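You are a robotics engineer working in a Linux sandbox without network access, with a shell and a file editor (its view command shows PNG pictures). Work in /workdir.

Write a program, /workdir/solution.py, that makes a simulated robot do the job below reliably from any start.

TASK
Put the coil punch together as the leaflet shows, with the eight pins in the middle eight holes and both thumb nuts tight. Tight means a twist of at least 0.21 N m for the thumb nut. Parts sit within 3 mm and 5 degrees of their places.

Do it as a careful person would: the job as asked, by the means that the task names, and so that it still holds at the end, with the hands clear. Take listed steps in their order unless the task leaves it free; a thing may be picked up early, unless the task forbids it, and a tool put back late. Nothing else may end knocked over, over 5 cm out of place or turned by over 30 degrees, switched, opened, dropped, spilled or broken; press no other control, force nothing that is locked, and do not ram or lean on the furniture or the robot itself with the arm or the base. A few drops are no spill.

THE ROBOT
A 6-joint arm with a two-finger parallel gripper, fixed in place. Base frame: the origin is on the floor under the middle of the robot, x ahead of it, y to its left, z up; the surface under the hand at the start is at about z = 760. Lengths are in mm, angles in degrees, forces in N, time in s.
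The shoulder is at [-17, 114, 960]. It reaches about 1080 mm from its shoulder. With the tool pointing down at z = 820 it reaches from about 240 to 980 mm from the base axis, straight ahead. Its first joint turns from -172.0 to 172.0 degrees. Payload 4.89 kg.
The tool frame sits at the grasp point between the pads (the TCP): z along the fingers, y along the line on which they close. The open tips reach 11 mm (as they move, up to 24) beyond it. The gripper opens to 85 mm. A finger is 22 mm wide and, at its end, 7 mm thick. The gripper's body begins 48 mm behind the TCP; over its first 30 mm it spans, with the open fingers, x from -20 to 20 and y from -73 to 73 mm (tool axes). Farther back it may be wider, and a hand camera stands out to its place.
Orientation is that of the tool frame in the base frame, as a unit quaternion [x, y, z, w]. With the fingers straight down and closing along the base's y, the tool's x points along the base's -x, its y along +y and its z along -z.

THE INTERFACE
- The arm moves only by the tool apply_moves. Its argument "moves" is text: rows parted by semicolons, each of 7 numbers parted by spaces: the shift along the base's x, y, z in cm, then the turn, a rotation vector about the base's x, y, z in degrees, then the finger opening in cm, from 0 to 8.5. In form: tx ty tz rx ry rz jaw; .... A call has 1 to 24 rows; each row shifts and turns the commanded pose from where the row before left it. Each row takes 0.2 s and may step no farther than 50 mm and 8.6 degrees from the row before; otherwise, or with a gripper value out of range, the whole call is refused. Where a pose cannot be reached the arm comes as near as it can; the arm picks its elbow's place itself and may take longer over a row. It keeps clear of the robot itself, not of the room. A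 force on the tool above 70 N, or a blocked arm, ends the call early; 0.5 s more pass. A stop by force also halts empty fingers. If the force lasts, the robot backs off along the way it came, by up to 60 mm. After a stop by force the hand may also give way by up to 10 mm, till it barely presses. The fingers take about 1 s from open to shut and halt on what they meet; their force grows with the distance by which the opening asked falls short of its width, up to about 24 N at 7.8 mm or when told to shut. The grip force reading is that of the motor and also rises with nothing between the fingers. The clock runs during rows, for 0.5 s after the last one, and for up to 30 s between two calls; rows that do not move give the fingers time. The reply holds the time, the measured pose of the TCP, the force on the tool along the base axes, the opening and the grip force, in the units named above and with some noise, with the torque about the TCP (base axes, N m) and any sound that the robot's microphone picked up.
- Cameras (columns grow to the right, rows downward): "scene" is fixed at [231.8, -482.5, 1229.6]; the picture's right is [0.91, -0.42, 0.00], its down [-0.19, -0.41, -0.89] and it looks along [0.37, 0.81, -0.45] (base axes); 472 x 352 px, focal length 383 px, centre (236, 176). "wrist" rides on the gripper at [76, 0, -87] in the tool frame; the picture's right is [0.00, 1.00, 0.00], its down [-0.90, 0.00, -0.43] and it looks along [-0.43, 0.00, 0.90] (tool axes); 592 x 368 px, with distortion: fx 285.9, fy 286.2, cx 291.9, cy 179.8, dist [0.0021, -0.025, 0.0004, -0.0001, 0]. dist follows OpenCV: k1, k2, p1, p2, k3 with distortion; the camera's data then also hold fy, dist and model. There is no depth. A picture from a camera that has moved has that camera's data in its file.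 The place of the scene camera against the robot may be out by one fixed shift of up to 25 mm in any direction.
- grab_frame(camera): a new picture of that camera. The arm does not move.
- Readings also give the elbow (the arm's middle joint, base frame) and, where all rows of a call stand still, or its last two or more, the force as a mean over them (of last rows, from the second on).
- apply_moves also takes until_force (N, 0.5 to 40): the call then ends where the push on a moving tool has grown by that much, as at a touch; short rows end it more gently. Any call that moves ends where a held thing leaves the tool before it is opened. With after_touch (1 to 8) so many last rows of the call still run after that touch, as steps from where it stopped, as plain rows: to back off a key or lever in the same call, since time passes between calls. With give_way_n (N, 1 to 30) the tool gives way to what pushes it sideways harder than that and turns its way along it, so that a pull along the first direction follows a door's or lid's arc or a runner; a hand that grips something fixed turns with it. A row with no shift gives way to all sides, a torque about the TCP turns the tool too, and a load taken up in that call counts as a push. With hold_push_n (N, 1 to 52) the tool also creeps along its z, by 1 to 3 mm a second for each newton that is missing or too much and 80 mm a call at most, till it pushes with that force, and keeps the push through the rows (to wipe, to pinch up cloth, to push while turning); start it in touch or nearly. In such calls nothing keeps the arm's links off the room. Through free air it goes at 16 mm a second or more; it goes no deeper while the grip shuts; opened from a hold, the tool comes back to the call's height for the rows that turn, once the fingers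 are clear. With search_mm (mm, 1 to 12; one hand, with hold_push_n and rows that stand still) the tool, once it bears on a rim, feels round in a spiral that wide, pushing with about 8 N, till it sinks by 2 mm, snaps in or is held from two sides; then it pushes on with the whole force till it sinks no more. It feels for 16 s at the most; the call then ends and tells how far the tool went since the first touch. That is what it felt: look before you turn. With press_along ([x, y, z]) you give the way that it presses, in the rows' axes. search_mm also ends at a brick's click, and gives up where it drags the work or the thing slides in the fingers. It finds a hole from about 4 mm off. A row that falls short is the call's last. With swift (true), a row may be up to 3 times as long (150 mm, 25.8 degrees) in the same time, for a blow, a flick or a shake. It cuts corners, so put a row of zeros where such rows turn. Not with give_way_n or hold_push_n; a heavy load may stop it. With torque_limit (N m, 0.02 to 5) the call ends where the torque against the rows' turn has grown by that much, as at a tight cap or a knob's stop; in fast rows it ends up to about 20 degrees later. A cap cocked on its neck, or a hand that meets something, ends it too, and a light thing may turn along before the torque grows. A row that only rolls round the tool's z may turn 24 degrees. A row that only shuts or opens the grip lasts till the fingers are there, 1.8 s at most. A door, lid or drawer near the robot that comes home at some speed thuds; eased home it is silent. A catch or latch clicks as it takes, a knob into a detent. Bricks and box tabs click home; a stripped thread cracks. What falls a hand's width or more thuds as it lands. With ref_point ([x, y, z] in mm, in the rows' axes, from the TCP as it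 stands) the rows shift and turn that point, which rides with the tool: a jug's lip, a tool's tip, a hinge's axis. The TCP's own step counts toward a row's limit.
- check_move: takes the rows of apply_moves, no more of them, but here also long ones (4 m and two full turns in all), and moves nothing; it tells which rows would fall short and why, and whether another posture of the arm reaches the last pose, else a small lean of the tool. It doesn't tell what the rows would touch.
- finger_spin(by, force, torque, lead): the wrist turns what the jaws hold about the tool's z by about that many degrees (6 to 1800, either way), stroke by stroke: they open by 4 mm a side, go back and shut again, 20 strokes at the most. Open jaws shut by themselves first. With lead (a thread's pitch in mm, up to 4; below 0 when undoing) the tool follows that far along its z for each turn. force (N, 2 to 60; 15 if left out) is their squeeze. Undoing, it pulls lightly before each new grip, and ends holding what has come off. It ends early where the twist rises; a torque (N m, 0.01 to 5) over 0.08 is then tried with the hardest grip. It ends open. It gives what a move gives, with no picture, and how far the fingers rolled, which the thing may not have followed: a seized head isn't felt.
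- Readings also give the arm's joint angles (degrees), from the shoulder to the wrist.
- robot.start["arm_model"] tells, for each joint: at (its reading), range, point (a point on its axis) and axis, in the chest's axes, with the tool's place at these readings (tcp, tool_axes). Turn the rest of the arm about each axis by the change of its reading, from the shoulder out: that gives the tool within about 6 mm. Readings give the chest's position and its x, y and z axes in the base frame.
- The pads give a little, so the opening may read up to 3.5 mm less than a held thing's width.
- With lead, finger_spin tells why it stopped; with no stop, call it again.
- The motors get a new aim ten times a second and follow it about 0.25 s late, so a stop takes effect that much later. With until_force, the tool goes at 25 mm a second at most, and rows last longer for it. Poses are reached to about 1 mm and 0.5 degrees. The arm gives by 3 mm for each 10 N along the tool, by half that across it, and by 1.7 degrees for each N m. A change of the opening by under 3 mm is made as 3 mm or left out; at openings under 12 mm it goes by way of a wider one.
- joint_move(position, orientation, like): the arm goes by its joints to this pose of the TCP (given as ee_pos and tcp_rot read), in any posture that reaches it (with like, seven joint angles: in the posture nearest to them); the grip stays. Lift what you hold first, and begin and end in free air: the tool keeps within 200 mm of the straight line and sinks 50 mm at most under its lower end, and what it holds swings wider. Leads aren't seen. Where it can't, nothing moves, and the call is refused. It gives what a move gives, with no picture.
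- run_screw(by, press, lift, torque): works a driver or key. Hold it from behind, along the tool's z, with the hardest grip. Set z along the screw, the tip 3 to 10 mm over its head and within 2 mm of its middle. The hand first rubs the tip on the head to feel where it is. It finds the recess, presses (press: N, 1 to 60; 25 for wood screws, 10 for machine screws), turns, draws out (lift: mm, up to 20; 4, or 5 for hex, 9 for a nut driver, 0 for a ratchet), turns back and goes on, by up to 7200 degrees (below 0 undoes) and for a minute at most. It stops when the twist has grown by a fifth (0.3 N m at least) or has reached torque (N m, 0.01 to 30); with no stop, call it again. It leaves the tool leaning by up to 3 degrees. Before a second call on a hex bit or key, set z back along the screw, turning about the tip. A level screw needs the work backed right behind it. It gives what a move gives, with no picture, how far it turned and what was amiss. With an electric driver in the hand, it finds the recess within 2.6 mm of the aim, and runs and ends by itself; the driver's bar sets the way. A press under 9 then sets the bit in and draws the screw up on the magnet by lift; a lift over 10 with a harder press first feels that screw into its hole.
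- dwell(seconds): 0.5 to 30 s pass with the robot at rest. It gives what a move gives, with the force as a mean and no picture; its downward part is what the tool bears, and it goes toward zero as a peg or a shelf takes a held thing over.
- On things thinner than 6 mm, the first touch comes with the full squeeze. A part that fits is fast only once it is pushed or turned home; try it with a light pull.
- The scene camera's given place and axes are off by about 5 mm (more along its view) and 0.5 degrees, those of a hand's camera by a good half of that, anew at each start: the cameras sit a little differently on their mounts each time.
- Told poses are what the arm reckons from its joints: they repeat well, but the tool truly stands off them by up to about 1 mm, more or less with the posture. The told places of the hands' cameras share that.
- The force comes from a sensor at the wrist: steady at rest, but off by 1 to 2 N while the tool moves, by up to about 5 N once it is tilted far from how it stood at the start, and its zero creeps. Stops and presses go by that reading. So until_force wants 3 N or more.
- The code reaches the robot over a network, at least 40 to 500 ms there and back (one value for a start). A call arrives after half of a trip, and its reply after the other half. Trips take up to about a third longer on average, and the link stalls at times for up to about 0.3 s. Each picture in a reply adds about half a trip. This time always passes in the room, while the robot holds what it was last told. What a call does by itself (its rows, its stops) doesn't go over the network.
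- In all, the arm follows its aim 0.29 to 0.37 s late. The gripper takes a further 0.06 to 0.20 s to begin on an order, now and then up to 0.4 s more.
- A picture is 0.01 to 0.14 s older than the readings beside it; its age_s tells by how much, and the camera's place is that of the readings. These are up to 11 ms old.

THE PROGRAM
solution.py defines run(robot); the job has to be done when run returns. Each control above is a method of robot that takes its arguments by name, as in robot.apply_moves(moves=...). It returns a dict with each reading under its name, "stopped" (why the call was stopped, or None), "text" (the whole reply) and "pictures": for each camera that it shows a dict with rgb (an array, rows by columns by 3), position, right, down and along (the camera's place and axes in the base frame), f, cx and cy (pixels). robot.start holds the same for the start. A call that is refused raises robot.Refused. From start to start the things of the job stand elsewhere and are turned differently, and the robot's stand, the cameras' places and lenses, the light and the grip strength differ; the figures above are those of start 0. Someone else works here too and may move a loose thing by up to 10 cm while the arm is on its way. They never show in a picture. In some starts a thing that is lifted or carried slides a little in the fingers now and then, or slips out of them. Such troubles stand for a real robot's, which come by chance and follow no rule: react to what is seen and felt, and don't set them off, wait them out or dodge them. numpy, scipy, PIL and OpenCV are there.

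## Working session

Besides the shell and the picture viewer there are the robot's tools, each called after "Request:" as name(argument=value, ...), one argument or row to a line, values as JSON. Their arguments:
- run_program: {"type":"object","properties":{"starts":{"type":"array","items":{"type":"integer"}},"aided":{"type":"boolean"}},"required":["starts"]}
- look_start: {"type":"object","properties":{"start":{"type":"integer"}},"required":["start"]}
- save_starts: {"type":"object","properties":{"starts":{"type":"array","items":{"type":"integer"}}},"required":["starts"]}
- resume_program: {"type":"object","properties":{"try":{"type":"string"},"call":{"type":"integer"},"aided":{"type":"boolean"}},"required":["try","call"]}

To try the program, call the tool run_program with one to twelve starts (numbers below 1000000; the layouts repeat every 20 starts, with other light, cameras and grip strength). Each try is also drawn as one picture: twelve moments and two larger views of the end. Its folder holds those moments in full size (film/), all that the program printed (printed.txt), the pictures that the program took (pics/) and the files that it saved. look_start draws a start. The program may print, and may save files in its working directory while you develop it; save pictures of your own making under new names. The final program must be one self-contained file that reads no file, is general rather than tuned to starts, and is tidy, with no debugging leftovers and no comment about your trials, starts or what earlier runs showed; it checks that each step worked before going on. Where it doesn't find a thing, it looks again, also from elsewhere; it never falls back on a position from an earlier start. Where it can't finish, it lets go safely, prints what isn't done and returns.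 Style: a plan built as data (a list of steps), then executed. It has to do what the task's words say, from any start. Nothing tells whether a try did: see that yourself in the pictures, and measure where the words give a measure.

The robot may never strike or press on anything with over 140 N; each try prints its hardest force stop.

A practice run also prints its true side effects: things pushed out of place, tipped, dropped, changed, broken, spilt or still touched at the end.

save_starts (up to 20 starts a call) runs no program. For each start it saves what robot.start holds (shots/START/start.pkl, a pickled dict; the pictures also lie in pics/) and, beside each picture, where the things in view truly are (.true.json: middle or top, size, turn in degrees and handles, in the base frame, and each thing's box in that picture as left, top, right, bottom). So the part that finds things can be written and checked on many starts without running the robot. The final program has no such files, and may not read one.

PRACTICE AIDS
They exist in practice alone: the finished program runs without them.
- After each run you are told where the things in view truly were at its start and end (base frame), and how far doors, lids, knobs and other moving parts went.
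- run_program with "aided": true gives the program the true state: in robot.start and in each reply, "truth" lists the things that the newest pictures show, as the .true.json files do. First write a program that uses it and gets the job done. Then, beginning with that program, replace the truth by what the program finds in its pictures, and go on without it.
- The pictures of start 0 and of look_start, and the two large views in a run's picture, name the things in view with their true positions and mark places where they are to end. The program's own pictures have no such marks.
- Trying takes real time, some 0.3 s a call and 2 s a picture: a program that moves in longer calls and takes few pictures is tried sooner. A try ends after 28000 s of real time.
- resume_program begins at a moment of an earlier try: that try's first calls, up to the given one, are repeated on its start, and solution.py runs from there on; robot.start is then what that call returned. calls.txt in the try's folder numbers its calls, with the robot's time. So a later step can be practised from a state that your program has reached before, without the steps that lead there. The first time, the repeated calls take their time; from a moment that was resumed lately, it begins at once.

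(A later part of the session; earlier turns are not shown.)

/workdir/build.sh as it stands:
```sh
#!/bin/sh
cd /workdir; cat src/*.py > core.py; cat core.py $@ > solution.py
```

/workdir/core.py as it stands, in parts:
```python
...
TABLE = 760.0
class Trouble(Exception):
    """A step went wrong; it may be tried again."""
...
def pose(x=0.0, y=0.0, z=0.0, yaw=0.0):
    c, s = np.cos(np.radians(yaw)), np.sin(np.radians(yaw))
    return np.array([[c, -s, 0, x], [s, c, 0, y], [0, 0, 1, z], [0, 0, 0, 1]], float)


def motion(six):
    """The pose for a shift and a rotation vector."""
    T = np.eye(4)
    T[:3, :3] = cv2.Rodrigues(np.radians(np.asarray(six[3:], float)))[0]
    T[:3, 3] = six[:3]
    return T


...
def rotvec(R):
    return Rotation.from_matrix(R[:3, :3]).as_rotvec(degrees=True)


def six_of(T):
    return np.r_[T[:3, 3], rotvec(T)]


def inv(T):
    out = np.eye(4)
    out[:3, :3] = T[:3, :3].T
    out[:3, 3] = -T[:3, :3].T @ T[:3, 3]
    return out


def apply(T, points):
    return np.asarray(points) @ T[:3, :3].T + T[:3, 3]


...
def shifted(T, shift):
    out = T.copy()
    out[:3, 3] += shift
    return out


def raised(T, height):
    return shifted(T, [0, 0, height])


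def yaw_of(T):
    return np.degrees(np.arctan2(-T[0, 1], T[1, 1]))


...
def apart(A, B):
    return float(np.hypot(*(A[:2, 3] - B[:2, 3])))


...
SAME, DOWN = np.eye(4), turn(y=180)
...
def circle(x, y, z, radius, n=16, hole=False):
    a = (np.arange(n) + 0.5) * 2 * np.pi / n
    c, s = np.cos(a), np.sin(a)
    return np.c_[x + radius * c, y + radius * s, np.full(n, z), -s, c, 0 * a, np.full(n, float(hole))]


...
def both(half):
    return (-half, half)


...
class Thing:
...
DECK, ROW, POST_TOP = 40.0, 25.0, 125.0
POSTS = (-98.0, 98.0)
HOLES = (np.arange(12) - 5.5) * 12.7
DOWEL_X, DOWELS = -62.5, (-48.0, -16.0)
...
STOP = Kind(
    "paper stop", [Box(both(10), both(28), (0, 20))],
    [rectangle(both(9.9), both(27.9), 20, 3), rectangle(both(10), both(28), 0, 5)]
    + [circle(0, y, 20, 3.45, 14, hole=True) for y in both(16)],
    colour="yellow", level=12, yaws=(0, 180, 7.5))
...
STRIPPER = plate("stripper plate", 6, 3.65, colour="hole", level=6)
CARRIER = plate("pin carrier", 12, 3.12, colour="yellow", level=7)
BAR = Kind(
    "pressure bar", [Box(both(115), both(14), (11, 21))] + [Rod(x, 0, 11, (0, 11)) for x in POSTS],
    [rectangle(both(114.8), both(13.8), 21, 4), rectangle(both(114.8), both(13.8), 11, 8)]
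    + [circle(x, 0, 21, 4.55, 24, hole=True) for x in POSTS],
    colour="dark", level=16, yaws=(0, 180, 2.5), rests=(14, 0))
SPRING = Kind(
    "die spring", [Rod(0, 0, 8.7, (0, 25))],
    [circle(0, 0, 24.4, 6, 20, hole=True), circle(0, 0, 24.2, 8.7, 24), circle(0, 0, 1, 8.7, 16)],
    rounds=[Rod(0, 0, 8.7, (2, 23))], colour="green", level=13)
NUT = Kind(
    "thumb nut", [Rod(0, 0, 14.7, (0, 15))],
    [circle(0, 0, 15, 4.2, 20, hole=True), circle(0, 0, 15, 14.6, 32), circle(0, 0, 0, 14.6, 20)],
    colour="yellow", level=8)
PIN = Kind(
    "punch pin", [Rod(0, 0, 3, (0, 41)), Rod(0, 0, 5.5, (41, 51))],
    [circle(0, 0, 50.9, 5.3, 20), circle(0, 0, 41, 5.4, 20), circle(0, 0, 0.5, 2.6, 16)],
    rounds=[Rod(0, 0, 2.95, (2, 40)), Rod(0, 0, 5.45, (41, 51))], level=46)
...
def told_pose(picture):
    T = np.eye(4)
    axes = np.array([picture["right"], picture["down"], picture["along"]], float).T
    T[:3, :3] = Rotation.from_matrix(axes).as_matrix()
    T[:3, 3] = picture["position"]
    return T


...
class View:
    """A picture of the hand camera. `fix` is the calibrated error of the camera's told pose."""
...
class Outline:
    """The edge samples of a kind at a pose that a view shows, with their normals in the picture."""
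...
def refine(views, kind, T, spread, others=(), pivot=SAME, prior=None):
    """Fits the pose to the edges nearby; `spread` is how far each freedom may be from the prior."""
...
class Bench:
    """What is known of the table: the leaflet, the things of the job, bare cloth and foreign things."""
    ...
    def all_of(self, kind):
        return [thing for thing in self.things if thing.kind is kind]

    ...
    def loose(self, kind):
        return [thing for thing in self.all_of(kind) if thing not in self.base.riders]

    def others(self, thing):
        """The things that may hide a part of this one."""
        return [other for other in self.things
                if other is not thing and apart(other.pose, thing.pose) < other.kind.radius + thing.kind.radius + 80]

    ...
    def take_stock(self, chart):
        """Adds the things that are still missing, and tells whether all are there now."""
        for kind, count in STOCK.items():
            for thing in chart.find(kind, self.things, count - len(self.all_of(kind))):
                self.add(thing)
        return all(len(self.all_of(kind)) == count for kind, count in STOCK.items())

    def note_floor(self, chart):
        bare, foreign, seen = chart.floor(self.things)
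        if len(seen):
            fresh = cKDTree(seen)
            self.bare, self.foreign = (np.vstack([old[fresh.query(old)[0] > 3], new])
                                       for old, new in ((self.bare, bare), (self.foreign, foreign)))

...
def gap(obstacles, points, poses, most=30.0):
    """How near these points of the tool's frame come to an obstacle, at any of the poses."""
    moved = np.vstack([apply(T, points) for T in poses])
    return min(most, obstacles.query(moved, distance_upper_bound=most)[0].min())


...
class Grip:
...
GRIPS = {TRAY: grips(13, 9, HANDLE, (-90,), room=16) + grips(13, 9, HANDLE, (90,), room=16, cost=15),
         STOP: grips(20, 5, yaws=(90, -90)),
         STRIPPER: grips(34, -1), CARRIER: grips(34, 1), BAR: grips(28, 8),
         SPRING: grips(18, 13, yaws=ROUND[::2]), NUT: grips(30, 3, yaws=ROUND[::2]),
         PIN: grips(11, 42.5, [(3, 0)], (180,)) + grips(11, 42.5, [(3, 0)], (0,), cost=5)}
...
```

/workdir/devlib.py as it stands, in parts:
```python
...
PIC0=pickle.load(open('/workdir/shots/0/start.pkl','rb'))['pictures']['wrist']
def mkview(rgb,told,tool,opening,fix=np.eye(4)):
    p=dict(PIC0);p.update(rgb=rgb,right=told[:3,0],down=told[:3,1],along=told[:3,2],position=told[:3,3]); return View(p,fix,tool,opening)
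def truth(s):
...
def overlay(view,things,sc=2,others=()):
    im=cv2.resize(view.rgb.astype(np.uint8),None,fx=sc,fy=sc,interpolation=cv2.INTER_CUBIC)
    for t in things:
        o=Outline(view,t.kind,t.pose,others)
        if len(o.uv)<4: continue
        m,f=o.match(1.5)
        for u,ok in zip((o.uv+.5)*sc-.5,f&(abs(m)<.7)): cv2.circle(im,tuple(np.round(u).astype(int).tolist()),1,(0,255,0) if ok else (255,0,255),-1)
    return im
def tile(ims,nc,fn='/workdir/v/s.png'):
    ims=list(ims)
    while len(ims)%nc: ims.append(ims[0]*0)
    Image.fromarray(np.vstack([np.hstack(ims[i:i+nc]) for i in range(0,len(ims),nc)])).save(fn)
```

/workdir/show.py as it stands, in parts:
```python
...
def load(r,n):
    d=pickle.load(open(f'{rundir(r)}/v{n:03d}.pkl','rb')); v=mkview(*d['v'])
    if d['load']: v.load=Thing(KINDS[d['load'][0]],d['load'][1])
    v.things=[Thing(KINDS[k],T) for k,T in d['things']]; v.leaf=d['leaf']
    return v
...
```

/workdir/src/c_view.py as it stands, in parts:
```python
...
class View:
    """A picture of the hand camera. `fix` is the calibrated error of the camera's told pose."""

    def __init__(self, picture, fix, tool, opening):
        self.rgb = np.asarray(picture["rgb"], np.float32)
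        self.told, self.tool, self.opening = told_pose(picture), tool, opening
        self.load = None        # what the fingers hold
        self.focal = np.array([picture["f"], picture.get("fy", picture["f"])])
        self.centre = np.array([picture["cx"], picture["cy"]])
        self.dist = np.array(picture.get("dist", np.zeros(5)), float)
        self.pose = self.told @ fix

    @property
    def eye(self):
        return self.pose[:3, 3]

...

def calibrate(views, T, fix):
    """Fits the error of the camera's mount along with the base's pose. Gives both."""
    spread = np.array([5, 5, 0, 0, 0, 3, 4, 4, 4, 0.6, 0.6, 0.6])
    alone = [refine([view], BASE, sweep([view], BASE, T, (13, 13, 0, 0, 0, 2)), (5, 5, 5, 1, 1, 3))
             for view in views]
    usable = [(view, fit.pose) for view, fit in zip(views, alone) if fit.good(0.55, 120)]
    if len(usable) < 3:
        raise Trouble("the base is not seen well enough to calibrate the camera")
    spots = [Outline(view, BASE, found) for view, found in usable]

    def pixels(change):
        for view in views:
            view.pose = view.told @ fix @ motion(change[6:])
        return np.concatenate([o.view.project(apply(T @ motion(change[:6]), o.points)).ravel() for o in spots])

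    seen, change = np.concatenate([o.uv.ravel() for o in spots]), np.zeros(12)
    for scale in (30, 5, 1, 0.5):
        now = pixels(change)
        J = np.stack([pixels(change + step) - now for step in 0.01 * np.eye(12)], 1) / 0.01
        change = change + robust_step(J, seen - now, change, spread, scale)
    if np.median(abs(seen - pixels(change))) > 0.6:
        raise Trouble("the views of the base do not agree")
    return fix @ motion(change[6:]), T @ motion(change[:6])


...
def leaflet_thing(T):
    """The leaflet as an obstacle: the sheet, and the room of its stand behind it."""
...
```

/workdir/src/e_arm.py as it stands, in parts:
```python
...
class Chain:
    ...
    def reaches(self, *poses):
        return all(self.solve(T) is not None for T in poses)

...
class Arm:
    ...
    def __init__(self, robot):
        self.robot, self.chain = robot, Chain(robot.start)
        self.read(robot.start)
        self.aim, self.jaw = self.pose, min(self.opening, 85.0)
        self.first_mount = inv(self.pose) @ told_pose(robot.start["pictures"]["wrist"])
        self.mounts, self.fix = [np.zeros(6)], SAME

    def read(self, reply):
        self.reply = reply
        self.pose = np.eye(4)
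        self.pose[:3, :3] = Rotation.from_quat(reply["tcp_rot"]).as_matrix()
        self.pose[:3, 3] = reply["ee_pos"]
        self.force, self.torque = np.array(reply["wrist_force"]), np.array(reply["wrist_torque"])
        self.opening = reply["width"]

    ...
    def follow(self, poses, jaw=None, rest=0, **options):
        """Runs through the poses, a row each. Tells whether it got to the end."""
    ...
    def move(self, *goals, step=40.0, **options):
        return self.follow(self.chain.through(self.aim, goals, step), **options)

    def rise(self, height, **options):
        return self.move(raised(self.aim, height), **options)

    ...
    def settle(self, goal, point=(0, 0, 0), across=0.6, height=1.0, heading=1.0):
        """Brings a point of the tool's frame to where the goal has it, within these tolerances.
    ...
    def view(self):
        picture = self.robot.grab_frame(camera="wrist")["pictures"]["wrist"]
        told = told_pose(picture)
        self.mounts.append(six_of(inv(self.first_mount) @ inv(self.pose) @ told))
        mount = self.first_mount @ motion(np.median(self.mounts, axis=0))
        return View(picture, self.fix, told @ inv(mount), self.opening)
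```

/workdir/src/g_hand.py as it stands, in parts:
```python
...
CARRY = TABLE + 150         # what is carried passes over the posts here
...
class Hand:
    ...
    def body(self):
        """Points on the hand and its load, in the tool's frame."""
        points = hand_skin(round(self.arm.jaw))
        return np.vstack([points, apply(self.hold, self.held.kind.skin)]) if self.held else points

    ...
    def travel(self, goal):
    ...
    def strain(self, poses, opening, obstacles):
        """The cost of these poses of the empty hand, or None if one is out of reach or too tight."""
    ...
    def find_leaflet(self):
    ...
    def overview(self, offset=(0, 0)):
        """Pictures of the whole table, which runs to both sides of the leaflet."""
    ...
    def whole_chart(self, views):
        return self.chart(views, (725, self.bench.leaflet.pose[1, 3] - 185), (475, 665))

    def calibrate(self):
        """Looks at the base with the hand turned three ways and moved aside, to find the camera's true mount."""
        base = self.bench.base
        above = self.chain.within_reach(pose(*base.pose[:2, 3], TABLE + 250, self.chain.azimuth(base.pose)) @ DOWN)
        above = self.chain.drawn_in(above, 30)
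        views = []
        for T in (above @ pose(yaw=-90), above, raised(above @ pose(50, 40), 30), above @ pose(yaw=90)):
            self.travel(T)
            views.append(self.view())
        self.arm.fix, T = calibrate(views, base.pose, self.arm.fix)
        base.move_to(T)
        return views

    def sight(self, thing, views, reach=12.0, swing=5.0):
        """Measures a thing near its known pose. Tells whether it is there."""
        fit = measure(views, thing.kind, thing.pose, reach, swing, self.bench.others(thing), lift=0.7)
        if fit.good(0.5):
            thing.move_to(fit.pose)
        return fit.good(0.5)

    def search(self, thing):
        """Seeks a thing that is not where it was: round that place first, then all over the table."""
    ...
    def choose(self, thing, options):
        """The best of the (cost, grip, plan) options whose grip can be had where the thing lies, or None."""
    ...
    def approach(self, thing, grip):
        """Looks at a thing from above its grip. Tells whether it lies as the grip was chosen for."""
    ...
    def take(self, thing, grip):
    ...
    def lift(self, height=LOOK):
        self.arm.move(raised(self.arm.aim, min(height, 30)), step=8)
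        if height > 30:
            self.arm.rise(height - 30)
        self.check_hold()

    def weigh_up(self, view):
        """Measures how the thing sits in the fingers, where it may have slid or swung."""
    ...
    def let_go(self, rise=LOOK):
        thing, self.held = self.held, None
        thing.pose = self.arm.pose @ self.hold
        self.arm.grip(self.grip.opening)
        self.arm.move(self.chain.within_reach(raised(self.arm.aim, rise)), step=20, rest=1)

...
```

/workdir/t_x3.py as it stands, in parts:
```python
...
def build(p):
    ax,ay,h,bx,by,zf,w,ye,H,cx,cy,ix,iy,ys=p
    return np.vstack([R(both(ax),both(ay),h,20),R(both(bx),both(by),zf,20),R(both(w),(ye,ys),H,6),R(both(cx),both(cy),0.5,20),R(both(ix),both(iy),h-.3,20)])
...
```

```bash
cd /workdir && cat > t_c.py <<'EOF'
from show import *
np.set_printoptions(precision=2,suppress=True,linewidth=200)
out=pickle.load(open('runs/019_start15/o.pkl','rb'))
v0=load('014',19); hold=inv(v0.tool)@v0.load.pose; ims=[]
for p,pos,q,w in out:
    T=np.eye(4); T[:3,:3]=Rotation.from_quat(q).as_matrix(); T[:3,3]=pos
    v=View(p,np.eye(4),T,w)
    f=refine([v],STRIPPER,T@hold,(3,3,3,2,2,3)); f=refine([v],STRIPPER,f.pose,(3,3,3,2,2,3))
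    v.load=Thing(STRIPPER,f.pose)
    B=pose(738.5,215.2,760,-90.9); oth=[Thing(STOP,B@pose(DOWEL_X,-32,DECK))]
    b=refine([v],BASE,B,(5,5,5,0,0,3),oth); b=refine([v],BASE,b.pose,(5,5,5,0,0,3),oth)
    print(pos,'plate',f.pose[:3,3],'in tool',(inv(T)@f.pose)[:3,3],'%.2f'%f.support,'row',apply(b.pose,[0,25,0]),yaw_of(b.pose).round(2),'%.2f/%d'%(b.support,b.count))
    L=v.load; im=overlay(v,[Thing(BASE,b.pose)],2,oth); v.load=None
    o=Outline(v,STRIPPER,L.pose)
    for u in (o.uv+.5)*2-.5: cv2.circle(im,tuple(np.round(u).astype(int).tolist()),1,(255,0,0),-1)
    ims.append(im[:,250:900])
tile([ims[0],ims[-1]],2)
EOF
OMP_NUM_THREADS=1 python t_c.py
```

```text
[764.1, 215.8, 900.2] plate [764.23 214.97 878.78] in tool [ 0.77 -0.02 21.43] 0.75 row [763.67 214.35 760.61] -90.91 0.80/56
[762.3, 214.5, 900.0] plate [762.85 213.51 878.59] in tool [ 0.96 -0.29 21.42] 0.78 row [763.88 213.81 760.73] -90.96 0.84/58
[762.3, 214.5, 900.0] plate [762.85 213.48 878.59] in tool [ 0.98 -0.3  21.41] 0.79 row [763.87 213.79 760.74] -90.98 0.83/58
[764.1, 214.8, 899.6] plate [764.26 214.14 877.91] in tool [ 0.6  -0.05 21.69] 0.78 row [763.68 214.21 760.41] -90.91 0.80/56
[762.5, 213.9, 900.7] plate [762.69 213.7  879.14] in tool [ 0.23  0.02 21.56] 0.79 row [763.6  214.23 760.63] -91.0 0.81/57
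[762.6, 215.5, 900.2] plate [762.77 214.96 878.9 ] in tool [ 0.47 -0.   21.31] 0.80 row [763.48 214.25 760.78] -90.94 0.83/58
[762.9, 214.2, 914.9] plate [762.93 213.67 893.52] in tool [ 0.47  0.14 21.38] 0.78 row [763.66 214.15 760.8 ] -90.95 0.84/57
[734.6, 214.6, 929.7] plate [734.6  213.91 908.5 ] in tool [ 0.63  0.16 21.2 ] 0.78 row [763.42 214.3  760.51] -90.98 1.00/88
[709.7, 195.8, 929.7] plate [709.95 195.31 907.92] in tool [ 0.43 -0.07 21.79] 0.80 row [763.84 214.25 760.08] -91.06 0.98/169
```

View /workdir/v/s.png

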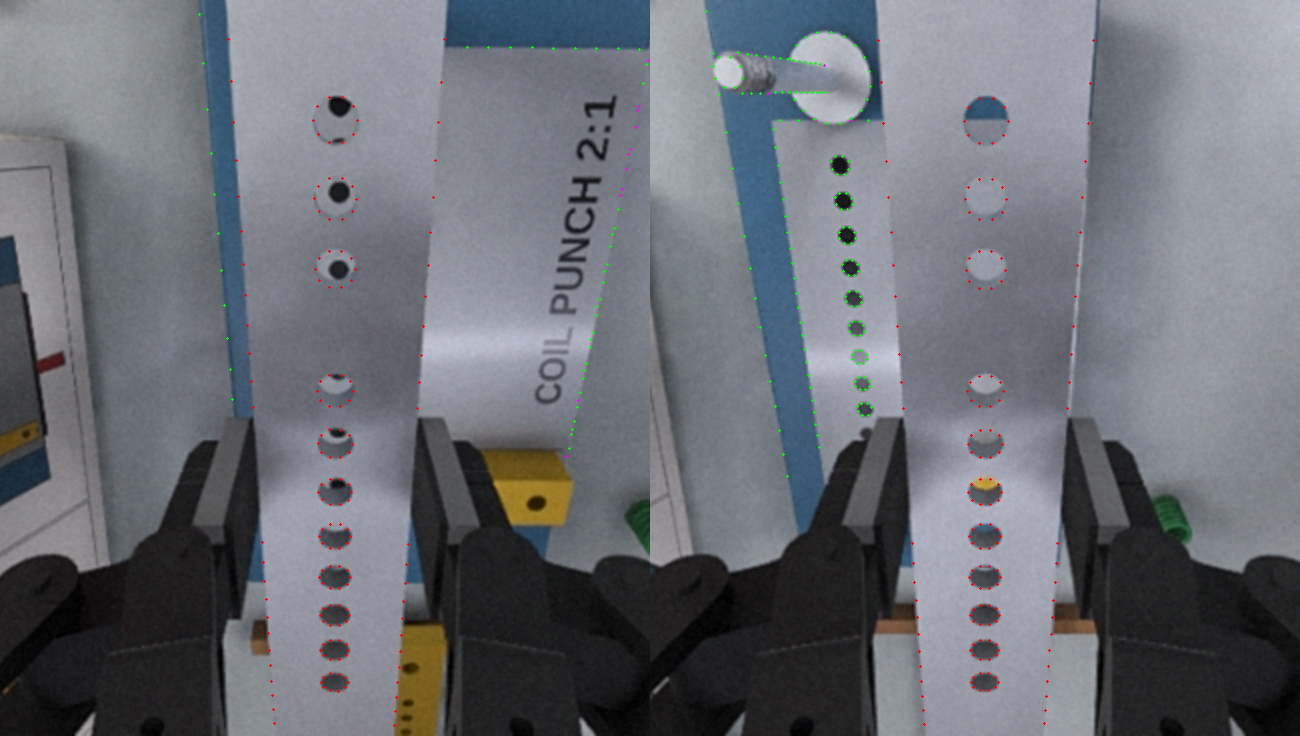

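```bash
cd /workdir && cat > t_c.py <<'EOF'
from show import *
np.set_printoptions(precision=2,suppress=True,linewidth=200)
out=pickle.load(open('runs/019_start15/o.pkl','rb'))
v0=load('014',19); M0=inv(v0.tool)@v0.told; print(M0)
for p,pos,q,w in out:
    T=np.eye(4); T[:3,:3]=Rotation.from_quat(q).as_matrix(); T[:3,3]=pos
    M=inv(T)@told_pose(p); print(M[:3,3],rotvec(M@inv(M0)),q,p['position'])
for n in (0,5,11,19,30,45):
    v=load('014',n); M=inv(v.tool)@v.told; print(n,M[:3,3],rotvec(M@inv(M0)))
for s in range(20):
    d=pickle.load(open(f'shots/{s}/start.pkl','rb')); T=np.eye(4); T[:3,:3]=Rotation.from_quat(d['tcp_rot']).as_matrix(); T[:3,3]=d['ee_pos']
    M=inv(T)@told_pose(d['pictures']['wrist']); print(s,M[:3,3],rotvec(M@inv(M0)))
EOF
OMP_NUM_THREADS=1 python t_c.py; grep -n "stripper plate \[19\]" -B3 runs/014_start15/log.txt | cut -c1-200
```

```text
[[ -0.    -0.9   -0.43  76.12]
 [  1.    -0.    -0.     0.78]
 [  0.    -0.43   0.9  -86.97]
 [  0.     0.     0.     1.  ]]
[ 75.56   0.04 -86.79] [ 0.09  0.06 -0.02] [-0.702, 0.713, -0.003, 0.001] [762.4 140.5 987.2]
[ 75.84  -0.3  -87.1 ] [ 0.12  0.13 -0.11] [-0.701, 0.713, -0.005, 0.004] [760.2 138.8 987.2]
[ 75.84  -0.3  -87.1 ] [ 0.11  0.13 -0.11] [-0.701, 0.713, -0.005, 0.004] [760.2 138.8 987.2]
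[ 75.56  -0.27 -86.69] [-0.01  0.06 -0.1 ] [-0.701, 0.713, -0.003, 0.001] [762.6 139.5 986.5]
[ 75.29  -0.03 -86.92] [ 0.04  0.06 -0.04] [-0.702, 0.713, -0.003, 0.004] [760.5 138.5 987.5]
[ 75.07   0.09 -87.1 ] [0.06 0.18 0.04] [-0.701, 0.713, -0.004, 0.002] [760.5 140.7 987.5]
[ 75.47   0.18 -87.1 ] [0.06 0.08 0.02] [-0.701, 0.713, -0.004, 0.002] [ 760.7  139.  1002.2]
[ 75.37   0.28 -87.  ] [0.06 0.07 0.04] [-0.701, 0.713, -0.004, 0.002] [ 732.3  139.5 1016.9]
[ 75.36   0.09 -86.6 ] [0.07 0.07 0.02] [-0.701, 0.713, -0.004, 0.002] [ 707.6  120.7 1016.5]
0 [ 75.95   0.84 -86.95] [-0.03  0.02  0.03]
5 [ 76.01   0.8  -87.02] [ 0.   -0.01  0.  ]
11 [ 76.27   0.88 -86.92] [-0.01 -0.02 -0.03]
19 [ 76.12   0.78 -86.97] [0. 0. 0.]
30 [ 76.1    0.72 -86.98] [ 0.02  0.01 -0.01]
45 [ 75.99   0.31 -86.98] [ 0.02  0.06 -0.01]
0 [ 76.    0.5 -86.8] [-0.05  0.06 -0.06]
1 [ 76.1   -0.95 -87.1 ] [-0.08  0.03  0.03]
2 [ 77.   0. -87.] [-0.08 -0.02 -0.04]
3 [ 77.1  -0.5 -86.4] [-0.06 -0.03 -0.01]
4 [ 75.8  -0.1 -86.9] [-0.06  0.07 -0.02]
5 [ 75.3   0.2 -87.1] [-0.09  0.07  0.02]
6 [ 76.9   -0.15 -87.  ] [-0.02  0.09  0.01]
7 [ 75.4  -0.2 -86.9] [-0.06  0.08  0.01]
8 [ 77.   -0.2 -87. ] [0.   0.08 0.03]
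9 [ 76.5   0.6 -86.7] [-0.07  0.04  0.  ]
10 [ 76.65   1.03 -87.21] [ 0.08  0.11 -0.06]
11 [ 76.8   0.8 -87.1] [ 0.05  0.07 -0.09]
12 [ 76.5   0.9 -87. ] [-0.04  0.07  0.01]
13 [ 76.9    0.55 -86.9 ] [ 0.08  0.03 -0.04]
14 [ 76.    0.  -86.9] [-0.09  0.03 -0.04]
15 [ 76.4   0.8 -87.2] [ 0.   -0.03  0.  ]
16 [ 75.4   0.2 -86.8] [0.02 0.15 0.04]
17 [ 76.1  -0.5 -87. ] [ 0.01  0.07 -0.09]
18 [ 76.63   0.4  -87.05] [-0.08  0.05 -0.06]
19 [ 75.7   0.2 -86.9] [-0.03  0.09 -0.04]
46-[78]   move 8 {'until_force': 6} OK z 35.5 F [ 0.3 -0.3  0.1] M [0.03 0.01 0.03] w 45.6
47-[79]   move 0 {} OK z 35.5 F [-0.5  0.3  0. ] M [ 0.14 -0.05  0.06] w 34.1
48-[84] view 19
49:[84]   fit weigh_up stripper plate [19] d [ 0.85  0.9  -0.05  0.   -0.06  0.07] at [707.5 191.3 910. ] -90.75 sup 0.80/162
```

```bash
cd /workdir && cat > t_c.py <<'EOF'
from show import *
np.set_printoptions(precision=2,suppress=True,linewidth=200)
out=pickle.load(open('runs/019_start15/o.pkl','rb'))
a=np.radians(25.5); Ms=[]
for s in range(20):
    d=pickle.load(open(f'shots/{s}/start.pkl','rb')); T=np.eye(4); T[:3,:3]=Rotation.from_quat(d['tcp_rot']).as_matrix(); T[:3,3]=d['ee_pos']
    Ms.append(inv(T)@told_pose(d['pictures']['wrist']))
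M0=np.eye(4); M0[:3,:3]=Rotation.from_matrix([M[:3,:3] for M in Ms]).mean().as_matrix(); M0[:3,3]=[76,0,-87]
print(M0.round(4).tolist())
for p,pos,q,w in out:
    T=np.eye(4); T[:3,:3]=Rotation.from_quat(q).as_matrix(); T[:3,3]=pos
    C=told_pose(p)@inv(M0); print(C[:3,3]-pos,rotvec(C@inv(T)))
EOF
OMP_NUM_THREADS=1 python t_c.py
cat > solution.py <<'EOF'
import numpy as np,pickle
from scipy.spatial.transform import Rotation as R
def run(robot):
    out=[]
    def go(d,a=0):
        n=int(max(1,np.ceil(np.linalg.norm(d)/40),np.ceil(abs(a)/8)))
        r=robot.apply_moves(moves=';'.join(['%f %f %f 0 0 %f 8.5'%(*(np.array(d)/10/n),a/n)]*n+['0 0 0 0 0 0 8.5']))
        g=robot.grab_frame(camera='wrist'); p=dict(g['pictures']['wrist']); p.pop('rgb')
        out.append((p,r['ee_pos'],r['tcp_rot'],g.get('ee_pos'),g.get('tcp_rot')))
    go((0,0,0)); print(robot.grab_frame(camera='wrist').keys())
    for d,a in [((0,0,0),0),((50,0,0),0),((50,0,0),0),((0,50,0),0),((0,50,0),0),((0,0,-50),0),((0,0,-50),0),((0,0,0),45),((0,0,0),45),((0,0,0),-135),((0,0,0),-45),((0,-200,0),0),((0,-200,0),0),((150,0,0),0),((2,0,0),0),((2,0,0),0),((0,2,0),0),((0,2,0),0),((0,0,2),0),((0,0,2),0)]: go(d,a)
    pickle.dump(out,open('o.pkl','wb'))
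EOF
```

```text
[[-0.0003, -0.9026, -0.4305, 76.0], [1.0, -0.0003, -0.0, 0.0], [-0.0001, -0.4305, 0.9026, -87.0], [0.0, 0.0, 0.0, 1.0]]
[ 0.15  0.43 -0.22] [-0.01 -0.12 -0.  ]
[0.39 0.03 0.  ] [-0.08 -0.14  0.09]
[0.4  0.03 0.  ] [-0.08 -0.14  0.09]
[ 0.21  0.43 -0.32] [-0.01 -0.02  0.08]
[ 0.12  0.7  -0.09] [-0.01 -0.07  0.02]
[ 0.14  0.74 -0.07] [-0.13 -0.09 -0.06]
[0.01 0.5  0.06] [-0.03 -0.08 -0.04]
[-0.06  0.61 -0.03] [-0.02 -0.09 -0.06]
[ 0.13  0.62 -0.42] [-0.01 -0.09 -0.04]
```

Request:
run_program(
  starts=[15],
)

```text
start 15: the program ran to its end; ended at 37 s after 43 calls; force stops 0; side effects: none; picture: runs/020_start15/film.png
truly, at the start (base frame, mm): punch base middle [738.0, 215.0, 823.0], turned -91.0 degrees; chip tray middle [905.0, 34.0, 775.0], turned -177.0 degrees; paper stop middle [612.0, -22.0, 770.0], turned -5.0 degrees; stripper plate middle [663.0, 511.0, 777.0], turned -90.0 degrees; pin carrier middle [728.0, 511.0, 780.0], turned -90.0 degrees; pressure bar middle [510.0, 529.0, 770.0], turned 108.0 degrees; punch pin middle [687.0, 10.0, 790.0], turned -78.0 degrees; punch pin middle [693.0, -19.0, 790.0], turned -78.0 degrees; punch pin middle [699.0, -49.0, 790.0], turned -78.0 degrees; punch pin middle [705.0, -78.0, 790.0], turned -78.0 degrees; punch pin middle [722.0, 17.0, 790.0], turned -78.0 degrees; punch pin middle [728.0, -12.0, 790.0], turned -78.0 degrees; punch pin middle [734.0, -41.0, 790.0], turned -78.0 degrees; punch pin middle [741.0, -71.0, 790.0], turned -78.0 degrees; die spring middle [467.0, -25.0, 772.0], turned -23.0 degrees; die spring middle [613.0, 333.0, 772.0], turned 9.0 degrees
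truly, at the end (base frame, mm): punch base middle [738.0, 215.0, 823.0], turned -91.0 degrees; chip tray middle [905.0, 34.0, 775.0], turned -177.0 degrees; paper stop middle [612.0, -22.0, 770.0], turned -5.0 degrees; stripper plate middle [663.0, 511.0, 777.0], turned -90.0 degrees; pin carrier middle [728.0, 511.0, 780.0], turned -90.0 degrees; pressure bar middle [510.0, 529.0, 770.0], turned 108.0 degrees; punch pin middle [687.0, 10.0, 790.0], turned -78.0 degrees; punch pin middle [693.0, -19.0, 790.0], turned -78.0 degrees; punch pin middle [699.0, -49.0, 790.0], turned -78.0 degrees; punch pin middle [705.0, -78.0, 790.0], turned -78.0 degrees; punch pin middle [722.0, 17.0, 790.0], turned -78.0 degrees; punch pin middle [728.0, -12.0, 790.0], turned -78.0 degrees; punch pin middle [734.0, -41.0, 790.0], turned -78.0 degrees; punch pin middle [741.0, -71.0, 790.0], turned -78.0 degrees; die spring middle [467.0, -25.0, 772.0], turned -23.0 degrees; die spring middle [613.0, 333.0, 772.0], turned 9.0 degrees
dict_keys(['stopped', 'text', 'taken', 'pictures'])
```

```bash
cd /workdir && cat > t_c.py <<'EOF'
from show import *
np.set_printoptions(precision=2,suppress=True,linewidth=200)
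out=pickle.load(open('runs/020_start15/o.pkl','rb'))
M0=np.eye(4); M0[:3,:3]=Rotation.from_matrix([[0,-0.9026,-0.4305],[1,0,0],[0,-0.4305,0.9026]]).as_matrix(); M0[:3,3]=[76,0,-87]
for p,pos,q,_,_ in out:
    T=np.eye(4); T[:3,:3]=Rotation.from_quat(q).as_matrix(); T[:3,3]=pos
    C=told_pose(p)@inv(M0); print(pos,round(yaw_of(T)),C[:3,3]-pos,rotvec(C@inv(T)), 'cam-tcp',C[:3,3])
EOF
OMP_NUM_THREADS=1 python t_c.py
```

```text
[557.2, -60.8, 1093.4] 0 [-0.28  0.71  0.3 ] [-0.02 -0.08 -0.04] cam-tcp [ 556.92  -60.09 1093.7 ]
[557.2, -60.8, 1093.4] 0 [-0.28  0.71  0.31] [-0.02 -0.08 -0.04] cam-tcp [ 556.92  -60.09 1093.71]
[607.1, -60.7, 1093.3] 0 [-0.13  0.81  0.16] [-0.02 -0.16 -0.05] cam-tcp [ 606.97  -59.89 1093.46]
[657.1, -60.2, 1093.8] 0 [-0.29  0.8   0.1 ] [-0.03 -0.07 -0.04] cam-tcp [ 656.81  -59.4  1093.9 ]
[657.2, -10.8, 1093.9] 0 [-0.47  1.07 -0.09] [-0.05 -0.08 -0.05] cam-tcp [ 656.73   -9.73 1093.81]
[656.7, 39.6, 1093.9] 0 [0.   0.68 0.09] [-0.04 -0.07 -0.05] cam-tcp [ 656.7    40.28 1093.99]
[657.0, 39.3, 1043.7] 0 [-0.49  0.79  0.1 ] [-0.04 -0.07 -0.04] cam-tcp [ 656.51   40.09 1043.8 ]
[657.0, 39.3, 993.9] 0 [ 0.01  0.91 -0.21] [-0.02 -0.07 -0.05] cam-tcp [657.01  40.21 993.69]
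[657.0, 39.3, 993.8] 45 [ 0.25  0.63 -0.24] [-0.01 -0.08 -0.12] cam-tcp [657.25  39.93 993.56]
[657.0, 39.4, 993.9] 90 [ 0.29  0.38 -0.12] [-0.02 -0.17  0.01] cam-tcp [657.29  39.78 993.78]
[656.9, 39.4, 994.0] -45 [-0.1   1.15  0.17] [-0.04  0.01  0.04] cam-tcp [656.8   40.55 994.17]
[656.9, 39.4, 994.2] -90 [ 0.3   1.08 -0.09] [-0.   -0.11  0.04] cam-tcp [657.2   40.48 994.11]
[657.0, -161.1, 993.1] -90 [0.04 1.18 0.1 ] [-0.08 -0.18 -0.  ] cam-tcp [ 657.04 -159.92  993.2 ]
[656.6, -360.7, 993.5] -90 [0.22 1.31 0.08] [-0.06 -0.16 -0.  ] cam-tcp [ 656.82 -359.39  993.58]
[807.8, -360.2, 993.4] -90 [-0.32  1.26  0.03] [-0.01 -0.07 -0.01] cam-tcp [ 807.48 -358.94  993.43]
[809.5, -360.8, 993.9] -90 [ 0.14  1.26 -0.18] [-0.01 -0.09  0.  ] cam-tcp [ 809.64 -359.54  993.72]
[810.9, -360.7, 993.8] -90 [ 0.14  1.26 -0.17] [-0.01 -0.1  -0.  ] cam-tcp [ 811.04 -359.44  993.63]
[811.3, -358.4, 993.8] -90 [ 0.14  1.15 -0.27] [-0.02 -0.11 -0.01] cam-tcp [ 811.44 -357.25  993.53]
[811.2, -356.9, 993.7] -90 [0.05 1.06 0.03] [-0.01 -0.11 -0.01] cam-tcp [ 811.25 -355.84  993.73]
[811.1, -357.1, 995.9] -90 [ 0.14  1.14 -0.16] [-0.02 -0.1  -0.  ] cam-tcp [ 811.24 -355.96  995.74]
[811.2, -357.1, 997.7] -90 [ 0.05  1.18 -0.09] [-0.   -0.11 -0.  ] cam-tcp [ 811.25 -355.92  997.61]
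```

```bash
cd /workdir && python - <<'EOF'
import re
def sub(f,a,b,n=1):
    s=open(f).read(); assert a in s,(f,a); open(f,'w').write(s.replace(a,b))
sub('src/c_view.py','''    """A picture of the hand camera. `fix` is the calibrated error of the camera's told pose."""

    def __init__(self, picture, fix, tool, opening):
        self.rgb = np.asarray(picture["rgb"], np.float32)
        self.told, self.tool, self.opening = told_pose(picture), tool, opening
''','''    """A picture of the hand camera. `mount` is the camera's pose in the tool's frame."""

    def __init__(self, picture, tool, mount, opening):
        self.rgb = np.asarray(picture["rgb"], np.float32)
        self.tool, self.pose, self.opening = tool, tool @ mount, opening
''')
sub('src/c_view.py','''        self.pose = self.told @ fix
''','')
sub('src/c_view.py','def calibrate(views, T, fix):\n    """Fits the error of the camera\'s mount','def calibrate(views, T, mount):\n    """Fits the camera\'s mount')
sub('src/c_view.py','view.pose = view.told @ fix @ motion','view.pose = view.tool @ mount @ motion')
sub('src/c_view.py','return fix @ motion(change[6:])','return mount @ motion(change[6:])')
sub('src/e_arm.py','''        self.first_mount = inv(self.pose) @ told_pose(robot.start["pictures"]["wrist"])
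        self.mounts, self.fix = [np.zeros(6)], SAME
''','''        self.mount = inv(self.pose) @ told_pose(robot.start["pictures"]["wrist"])
''')
s=open('src/e_arm.py').read(); i=s.index('        picture = self.robot.grab_frame')
open('src/e_arm.py','w').write(s[:i]+'''        picture = self.robot.grab_frame(camera="wrist")["pictures"]["wrist"]
        return View(picture, self.pose, self.mount, self.opening)
''')
sub('src/g_hand.py','self.arm.fix, T = calibrate(views, base.pose, self.arm.fix)','self.arm.mount, T = calibrate(views, base.pose, self.arm.mount)')
sub('devlib.py','''def mkview(rgb,told,tool,opening,fix=np.eye(4)):
    p=dict(PIC0);p.update(rgb=rgb,right=told[:3,0],down=told[:3,1],along=told[:3,2],position=told[:3,3]); return View(p,fix,tool,opening)''','''def mkview(rgb,told,tool,opening,fix=np.eye(4)):
    p=dict(PIC0);p.update(rgb=rgb); return View(p,tool,inv(tool)@told@fix,opening)''')
sub('dev_log.py','v.told,v.tool,v.opening,h.arm.fix)','v.pose,v.tool,v.opening)')
sub('dev_log.py',"six_of(r[0]),r[1]","r[0][:3,3],six_of(inv(a[2])@r[0]),r[1]")
EOF
cat > dev_log.py <<'EOF'

import pickle,time,traceback,sys,base64
np.set_printoptions(precision=2,suppress=True,linewidth=200)
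LOG=open('log.txt','w'); VIEWS=[]; NCALL=[0]; FITTER=[None]
KINDS={k.name:k for k in list(globals().values()) if isinstance(k,Kind)}
def log(*a): print(f'[{NCALL[0]}]',*a,file=LOG,flush=True)
def _wrap(owner,name,after=None,before=None):
    g=globals(); f=getattr(owner,name) if owner else g[name]
    def w(*a,**k):
        if before: before(*a,**k)
        r=f(*a,**k)
        if after: after(r,*a,**k)
        return r
    if owner: setattr(owner,name,w)
    else: g[name]=w
def _state(h):
    b=h.bench
    if not b: return None
    ix=lambda t:[i for i,o in enumerate(b.things) if o is t][0]
    return dict(things=[(t.kind.name,t.pose,[ix(r) for r in t.riders]) for t in b.things],leaf=b.leaflet.pose,bare=b.bare.astype(np.int16),foreign=b.foreign.astype(np.int16),
        mount=h.arm.mount,aim=h.arm.aim,jaw=h.arm.jaw,held=h.held and (ix(h.held),h.hold,(h.grip.tool,h.grip.width,h.grip.opening,h.grip.cost)),call=NCALL[0])
def _restore(h,d):
    h.bench=b=Bench(leaflet_thing(d['leaf'])); b.things=[Thing(KINDS[k],T) for k,T,_ in d['things']]
    for t,(_,_,r) in zip(b.things,d['things']): t.riders=[b.things[i] for i in r]
    b.bare,b.foreign=d['bare'].astype(float),d['foreign'].astype(float); h.arm.mount,h.arm.aim,h.arm.jaw=d['mount'],d['aim'],d['jaw']; NCALL[0]=d['call']
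    if d['held']: h.held,h.hold,h.grip=b.things[d['held'][0]],d['held'][1],Grip(*d['held'][2])
def _v(v,*a):
    v.n=len(VIEWS); VIEWS.append(0); log('view',v.n)
    h=FITTER[0]
    pickle.dump(dict(v=(v.rgb.astype(np.uint8),v.pose,v.tool,v.opening),load=v.load and (v.load.kind.name,v.load.pose),things=[(t.kind.name,t.pose) for t in h.bench.things] if h.bench else [],leaf=h.bench and h.bench.leaflet.pose),open(f'v{v.n:03d}.pkl','wb'))
_wrap(Hand,'view',_v)
def _init(r,s,*a):
    FITTER[0]=s
    if STATE: _restore(s,STATE)
_wrap(Hand,'__init__',_init)
def _f(r,s,poses,jaw=None,rest=0,**o):
    if o or not r or not poses: log('  move',len(poses),o,'OK' if r else 'STOP '+str(s.reply['stopped']).replace('the force on the tool changed by as much as was asked','F').replace('stopped in ','').split(';')[0][:70],'z %.1f'%(s.pose[2,3]-TABLE),'F',s.force.round(1),'M',s.torque,'w',s.opening)
_wrap(Arm,'follow',_f)
_wrap(Arm,'settle',lambda r,s,goal,point=(0,0,0),*a,**k:log('  settle',(apply(goal,point)-apply(s.pose,point)).ravel(),rotvec(goal@inv(s.pose))))
def _r(r,views,kind,T,spread,others=(),pivot=SAME,prior=None):
    if sys._getframe(3).f_code.co_name not in('find','<listcomp>','calibrate'):
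        log('  fit',sys._getframe(2).f_code.co_name,kind.name,[getattr(v,'n',0) for v in views],'d',six_of(inv(T@pivot)@r.pose@pivot),'at',r.pose[:3,3].round(1),round(yaw_of(r.pose),2),'sup %.2f/%d'%(r.support,r.count))
_wrap(None,'refine',_r)
_wrap(None,'calibrate',lambda r,*a:log('calib',r[0][:3,3],six_of(inv(a[2])@r[0]),r[1][:3,3],round(yaw_of(r[1]),2)))
_wrap(None,'find_leaflet',lambda r,*a:log('leaflet',r[0][:2,3],round(yaw_of(r[0])),round(r[1],2)))
_wrap(Trouble,'__init__',before=lambda s,m,*a:log('TROUBLE',m))
class _Robot:
    def __init__(s,r): s.r=r; s.start=r.start; s.Refused=r.Refused
    def __getattr__(s,n):
        def f(**k):
            NCALL[0]+=1; r=getattr(s.r,n)(**k); t=r.get('text','')
            if n=='check_move' and 'every row is in reach' not in t: log('check',t[:200])
            if n=='finger_spin': log('spin',k,{a:b for a,b in r.items() if a not in('text','pictures','tcp_rot','elbow','joint angles','chest position','chest axes','time_s','finger_force')})
            for w in ('thud','click','crack'):
                if w in t: log('SOUND',w)
            return r
        return f
for _i,_s in enumerate(PLAN):
    def _mk(a,i):
        def w(f,s):
            log('== ',i,s.name,'t=%.0f cpu=%.0f'%(f.arm.reply['time_s'],time.process_time()))
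            pickle.dump((i,_state(f)),open(f's{NCALL[0]:04d}.pkl','wb')); return a(f,s)
        return w
    _s.action=_mk(_s.action,_i)
_run=run; STATE=None
def resume(blob,last=None):
    global STATE
    i,STATE=pickle.loads(base64.b64decode(blob)); PLAN[:]=PLAN[i:last]
def run(robot):
    try: _run(_Robot(robot))
    except Exception: log(traceback.format_exc()); print('CRASH',traceback.format_exc()[-300:])
    if FITTER[0]: pickle.dump((len(PLAN),_state(FITTER[0])),open(f's{NCALL[0]:04d}.pkl','wb'))
    log('END')
EOF
cat > res.sh <<'EOF'
#!/bin/sh
# res.sh RUN CALL [last step] [extra tail]
cd /workdir; python - "$@" <<'PY'
import sys,glob,base64
f=glob.glob(f'/workdir/runs/{sys.argv[1]}*/s{int(sys.argv[2]):04d}.pkl')[0]
open('/tmp/res_tail.py','w').write(f"\nresume({base64.b64encode(open(f,'rb').read())!r},{sys.argv[3] if len(sys.argv)>3 else None})\n"); print(f.split('/')[3])
PY
./build.sh dev_log.py /tmp/res_tail.py $4
EOF
chmod +x res.sh
cat > src/h_work.py <<'EOF'


# ---------------------------------------------------------------- the work

@dataclass
class Step:
    name: str
    action: object
    kind: Kind = None
    seat: np.ndarray = None     # the part's place in the base's frame
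    mouth: float = POST_TOP     # height of its underside where it meets post, dowel or hole


STAR = [(1, 0), (-1, 0), (0, 1), (0, -1), (0.8, 0.8), (-0.8, -0.8), (0.8, -0.8), (-0.8, 0.8)]


class Fitter(Hand):
    """Carries out the steps."""

    def survey(self, step):
        if not self.bench:
            self.find_leaflet()
        views = self.overview()
        chart = self.whole_chart(views)
        if not self.bench.take_stock(chart):
            chart = self.whole_chart(views + self.overview((-60, 110)))
            if not self.bench.take_stock(chart):
                raise Trouble("not all the parts are to be seen")
        self.bench.note_floor(chart)
        self.calibrate()

    def seating(self, step):
        """The grips with which the hand can bring a part to its seat, as options for `choose`."""
        base = self.bench.base
        obstacles = self.bench.obstacles(without=[base, *base.riders, *self.bench.all_of(step.kind)])
        for grip in GRIPS[step.kind]:
            T = base.pose @ step.seat @ grip.tool
            cost = self.strain([T, raised(T, step.mouth - step.seat[2, 3] + 25)], grip.opening, obstacles)
            if cost is not None:
                yield cost + grip.cost, grip, None

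    def fetch(self, step):
        """Takes a part for the step, with a grip that serves at its seat."""
        for _ in range(5):
            thing = min(self.bench.loose(step.kind), key=lambda part: apart(part.pose, self.bench.base.pose))
            choice = self.choose(thing, self.seating(step))
            if not choice:
                raise Trouble(f"there is no grip for the {thing.kind.name}")
            if self.approach(thing, choice[0]):
                self.take(thing, choice[0])
                self.lift()
                return
        raise Trouble(f"the {step.kind.name} cannot be taken")

    def aim_at(self, step):
        """Looks at the base and at the held part from beside the seat. Gives the seat's pose."""
        base = self.bench.base
        target = self.bench.all_of(CARRIER)[0] if step.kind is PIN else base
        above = raised(base.pose @ step.seat, step.mouth - step.seat[2, 3] + (12 if step.kind is PIN else 25))
        stand = above @ inv(self.hold)
        if step.kind is PIN:
            stand = above @ pose(y=31) @ inv(self.hold)
        else:
            obstacles = self.bench.obstacles(without=[self.held])
            stand = raised(stand, max(0.0, CARRY - above[2, 3]))
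            middle = (inv(stand) @ base.pose)[:2, 3]
            sides = [stand @ pose(np.clip(middle[0] + 25, -60, 60), y) for y in both(55)]
            stand = max(sides, key=lambda T: self.chain.reaches(T) * gap(obstacles, self.body(), [T])
                        - 0.05 * apart(T, base.pose))
        self.travel(stand)
        view = self.view()
        self.weigh_up(view)
        if not self.sight(target, [view], 6 if step.kind is PIN else 12):
            self.search(base)
            raise Trouble("the base has moved")
        if step.kind is PIN:
            return target.pose @ pose(step.seat[0, 3], 0, -29)
        return base.pose @ step.seat

    def bring_over(self, step, seat):
        """Holds the part right above its mouth."""
        mouth = raised(seat, step.mouth - step.seat[2, 3]) @ inv(self.hold)
        self.arm.move(raised(mouth, min(25.0, self.arm.aim[2, 3] - mouth[2, 3]) if step.kind is not STOP else 100))
        self.arm.settle(raised(mouth, 3), self.hold[:3, 3], 0.2, heading=0.08 if step.kind.radius > 100 else 0.3)

    def thread_on(self, step):
        """Lowers the held part past its mouth. Gives its seat."""
        for _ in range(5):
            seat = self.aim_at(step)
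            self.bring_over(step, seat)
            if self.arm.rise(-9, step=1, until_force=4 if step.kind is PIN else 5):
                return seat
            self.lift(10)
        raise Trouble(f"the {step.kind.name} does not go on")

    def height_over(self, seat):
        return (self.arm.pose @ self.hold)[2, 3] - seat[2, 3]

    def slide_down(self, seat):
        """Lowers the held part to its seat. Where it catches, it is rocked under a light push."""
        for attempt in range(8):
            if self.height_over(seat) < 4 or self.arm.rise(3 - self.height_over(seat), step=3, until_force=5):
                return
            middle = raised(self.arm.aim, -1.5)
            self.arm.follow([shifted(middle, [x, y, 0]) for x, y in STAR] + [middle], rest=2, until_force=14)
        raise Trouble(f"the {self.held.kind.name} sticks on its way down")

    def put_on(self, step):
        if not self.held:
            self.fetch(step)
        thing = self.held
        seat = self.thread_on(step)
        self.slide_down(seat)
        self.arm.rise(-5, step=1, until_force=3)
        self.let_go()
        self.confirm(thing, step)

    def confirm(self, thing, step):
        base = self.bench.base
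        seat = base.pose @ step.seat
        thing.pose = seat
        fit = refine([self.view()], thing.kind, seat, (1, 1, 2, 0.5, 0.5, 0.5), self.bench.others(thing))
        base.riders.append(thing)

    def screw_on(self, step):
        self.fetch(step)
        seat = self.aim_at(step)
        self.bring_over(step, seat)


PLAN = [
    Step("find the parts", Fitter.survey),
    Step("paper stop on the dowels", Fitter.put_on, STOP, pose(DOWEL_X, -32, DECK), DECK + 14),
    Step("stripper plate on the posts", Fitter.put_on, STRIPPER, pose(0, ROW, 43)),
    *[Step(f"spring {n} on its post", Fitter.put_on, SPRING, pose(x, ROW, 49)) for n, x in enumerate(POSTS, 1)],
    Step("pin carrier on the springs", Fitter.put_on, CARRIER, pose(0, ROW, 74)),
    *[Step(f"pin {n} in its hole", Fitter.put_on, PIN, pose(x, ROW, 45), 86) for n, x in enumerate(HOLES[2:10], 1)],
    Step("pressure bar on the posts", Fitter.put_on, BAR, pose(0, ROW, 86)),
    Step("nut", Fitter.screw_on, NUT, pose(POSTS[0], ROW, 107)),
]


def run(robot):
    fitter = Fitter(robot)
    for step in PLAN:
        step.action(fitter, step)
EOF
./build.sh dev_log.py
```

```text
(no output)
```

Request:
run_program(
  starts=[15],
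)

```text
start 15: the program ran to its end; ended at 711 s after 460 calls; force stops 0; side effects: die nut0 is still touched; picture: runs/021_start15/film.png
truly, at the start (base frame, mm): punch base middle [738.0, 215.0, 823.0], turned -91.0 degrees; chip tray middle [905.0, 34.0, 775.0], turned -177.0 degrees; paper stop middle [612.0, -22.0, 770.0], turned -5.0 degrees; stripper plate middle [663.0, 511.0, 777.0], turned -90.0 degrees; pin carrier middle [728.0, 511.0, 780.0], turned -90.0 degrees; pressure bar middle [510.0, 529.0, 770.0], turned 108.0 degrees; punch pin middle [687.0, 10.0, 790.0], turned -78.0 degrees; punch pin middle [693.0, -19.0, 790.0], turned -78.0 degrees; punch pin middle [699.0, -49.0, 790.0], turned -78.0 degrees; punch pin middle [705.0, -78.0, 790.0], turned -78.0 degrees; punch pin middle [722.0, 17.0, 790.0], turned -78.0 degrees; punch pin middle [728.0, -12.0, 790.0], turned -78.0 degrees; punch pin middle [734.0, -41.0, 790.0], turned -78.0 degrees; punch pin middle [741.0, -71.0, 790.0], turned -78.0 degrees; die spring middle [467.0, -25.0, 772.0], turned -23.0 degrees; die spring middle [613.0, 333.0, 772.0], turned 9.0 degrees
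truly, at the end (base frame, mm): punch base middle [738.0, 215.0, 823.0], turned -91.0 degrees; chip tray middle [905.0, 34.0, 775.0], turned -177.0 degrees; paper stop middle [708.0, 278.0, 810.0], turned 89.0 degrees; stripper plate middle [763.0, 214.0, 806.0], turned -91.0 degrees; pin carrier middle [764.0, 215.0, 840.0], turned -91.0 degrees; pressure bar middle [763.0, 215.0, 856.0], turned 89.0 degrees; die spring middle [761.0, 117.0, 821.0], turned -15.0 degrees; thumb nut middle [766.0, 313.0, 895.0], turned -65.0 degrees; thumb nut middle [513.0, -180.0, 767.0], turned 131.0 degrees; leaflet middle [980.0, 355.0, 893.0], turned -96.0 degrees; bar rest middle [728.0, 511.0, 767.0], turned -90.0 degrees; pin block middle [714.0, -30.0, 774.0], turned -78.0 degrees
```

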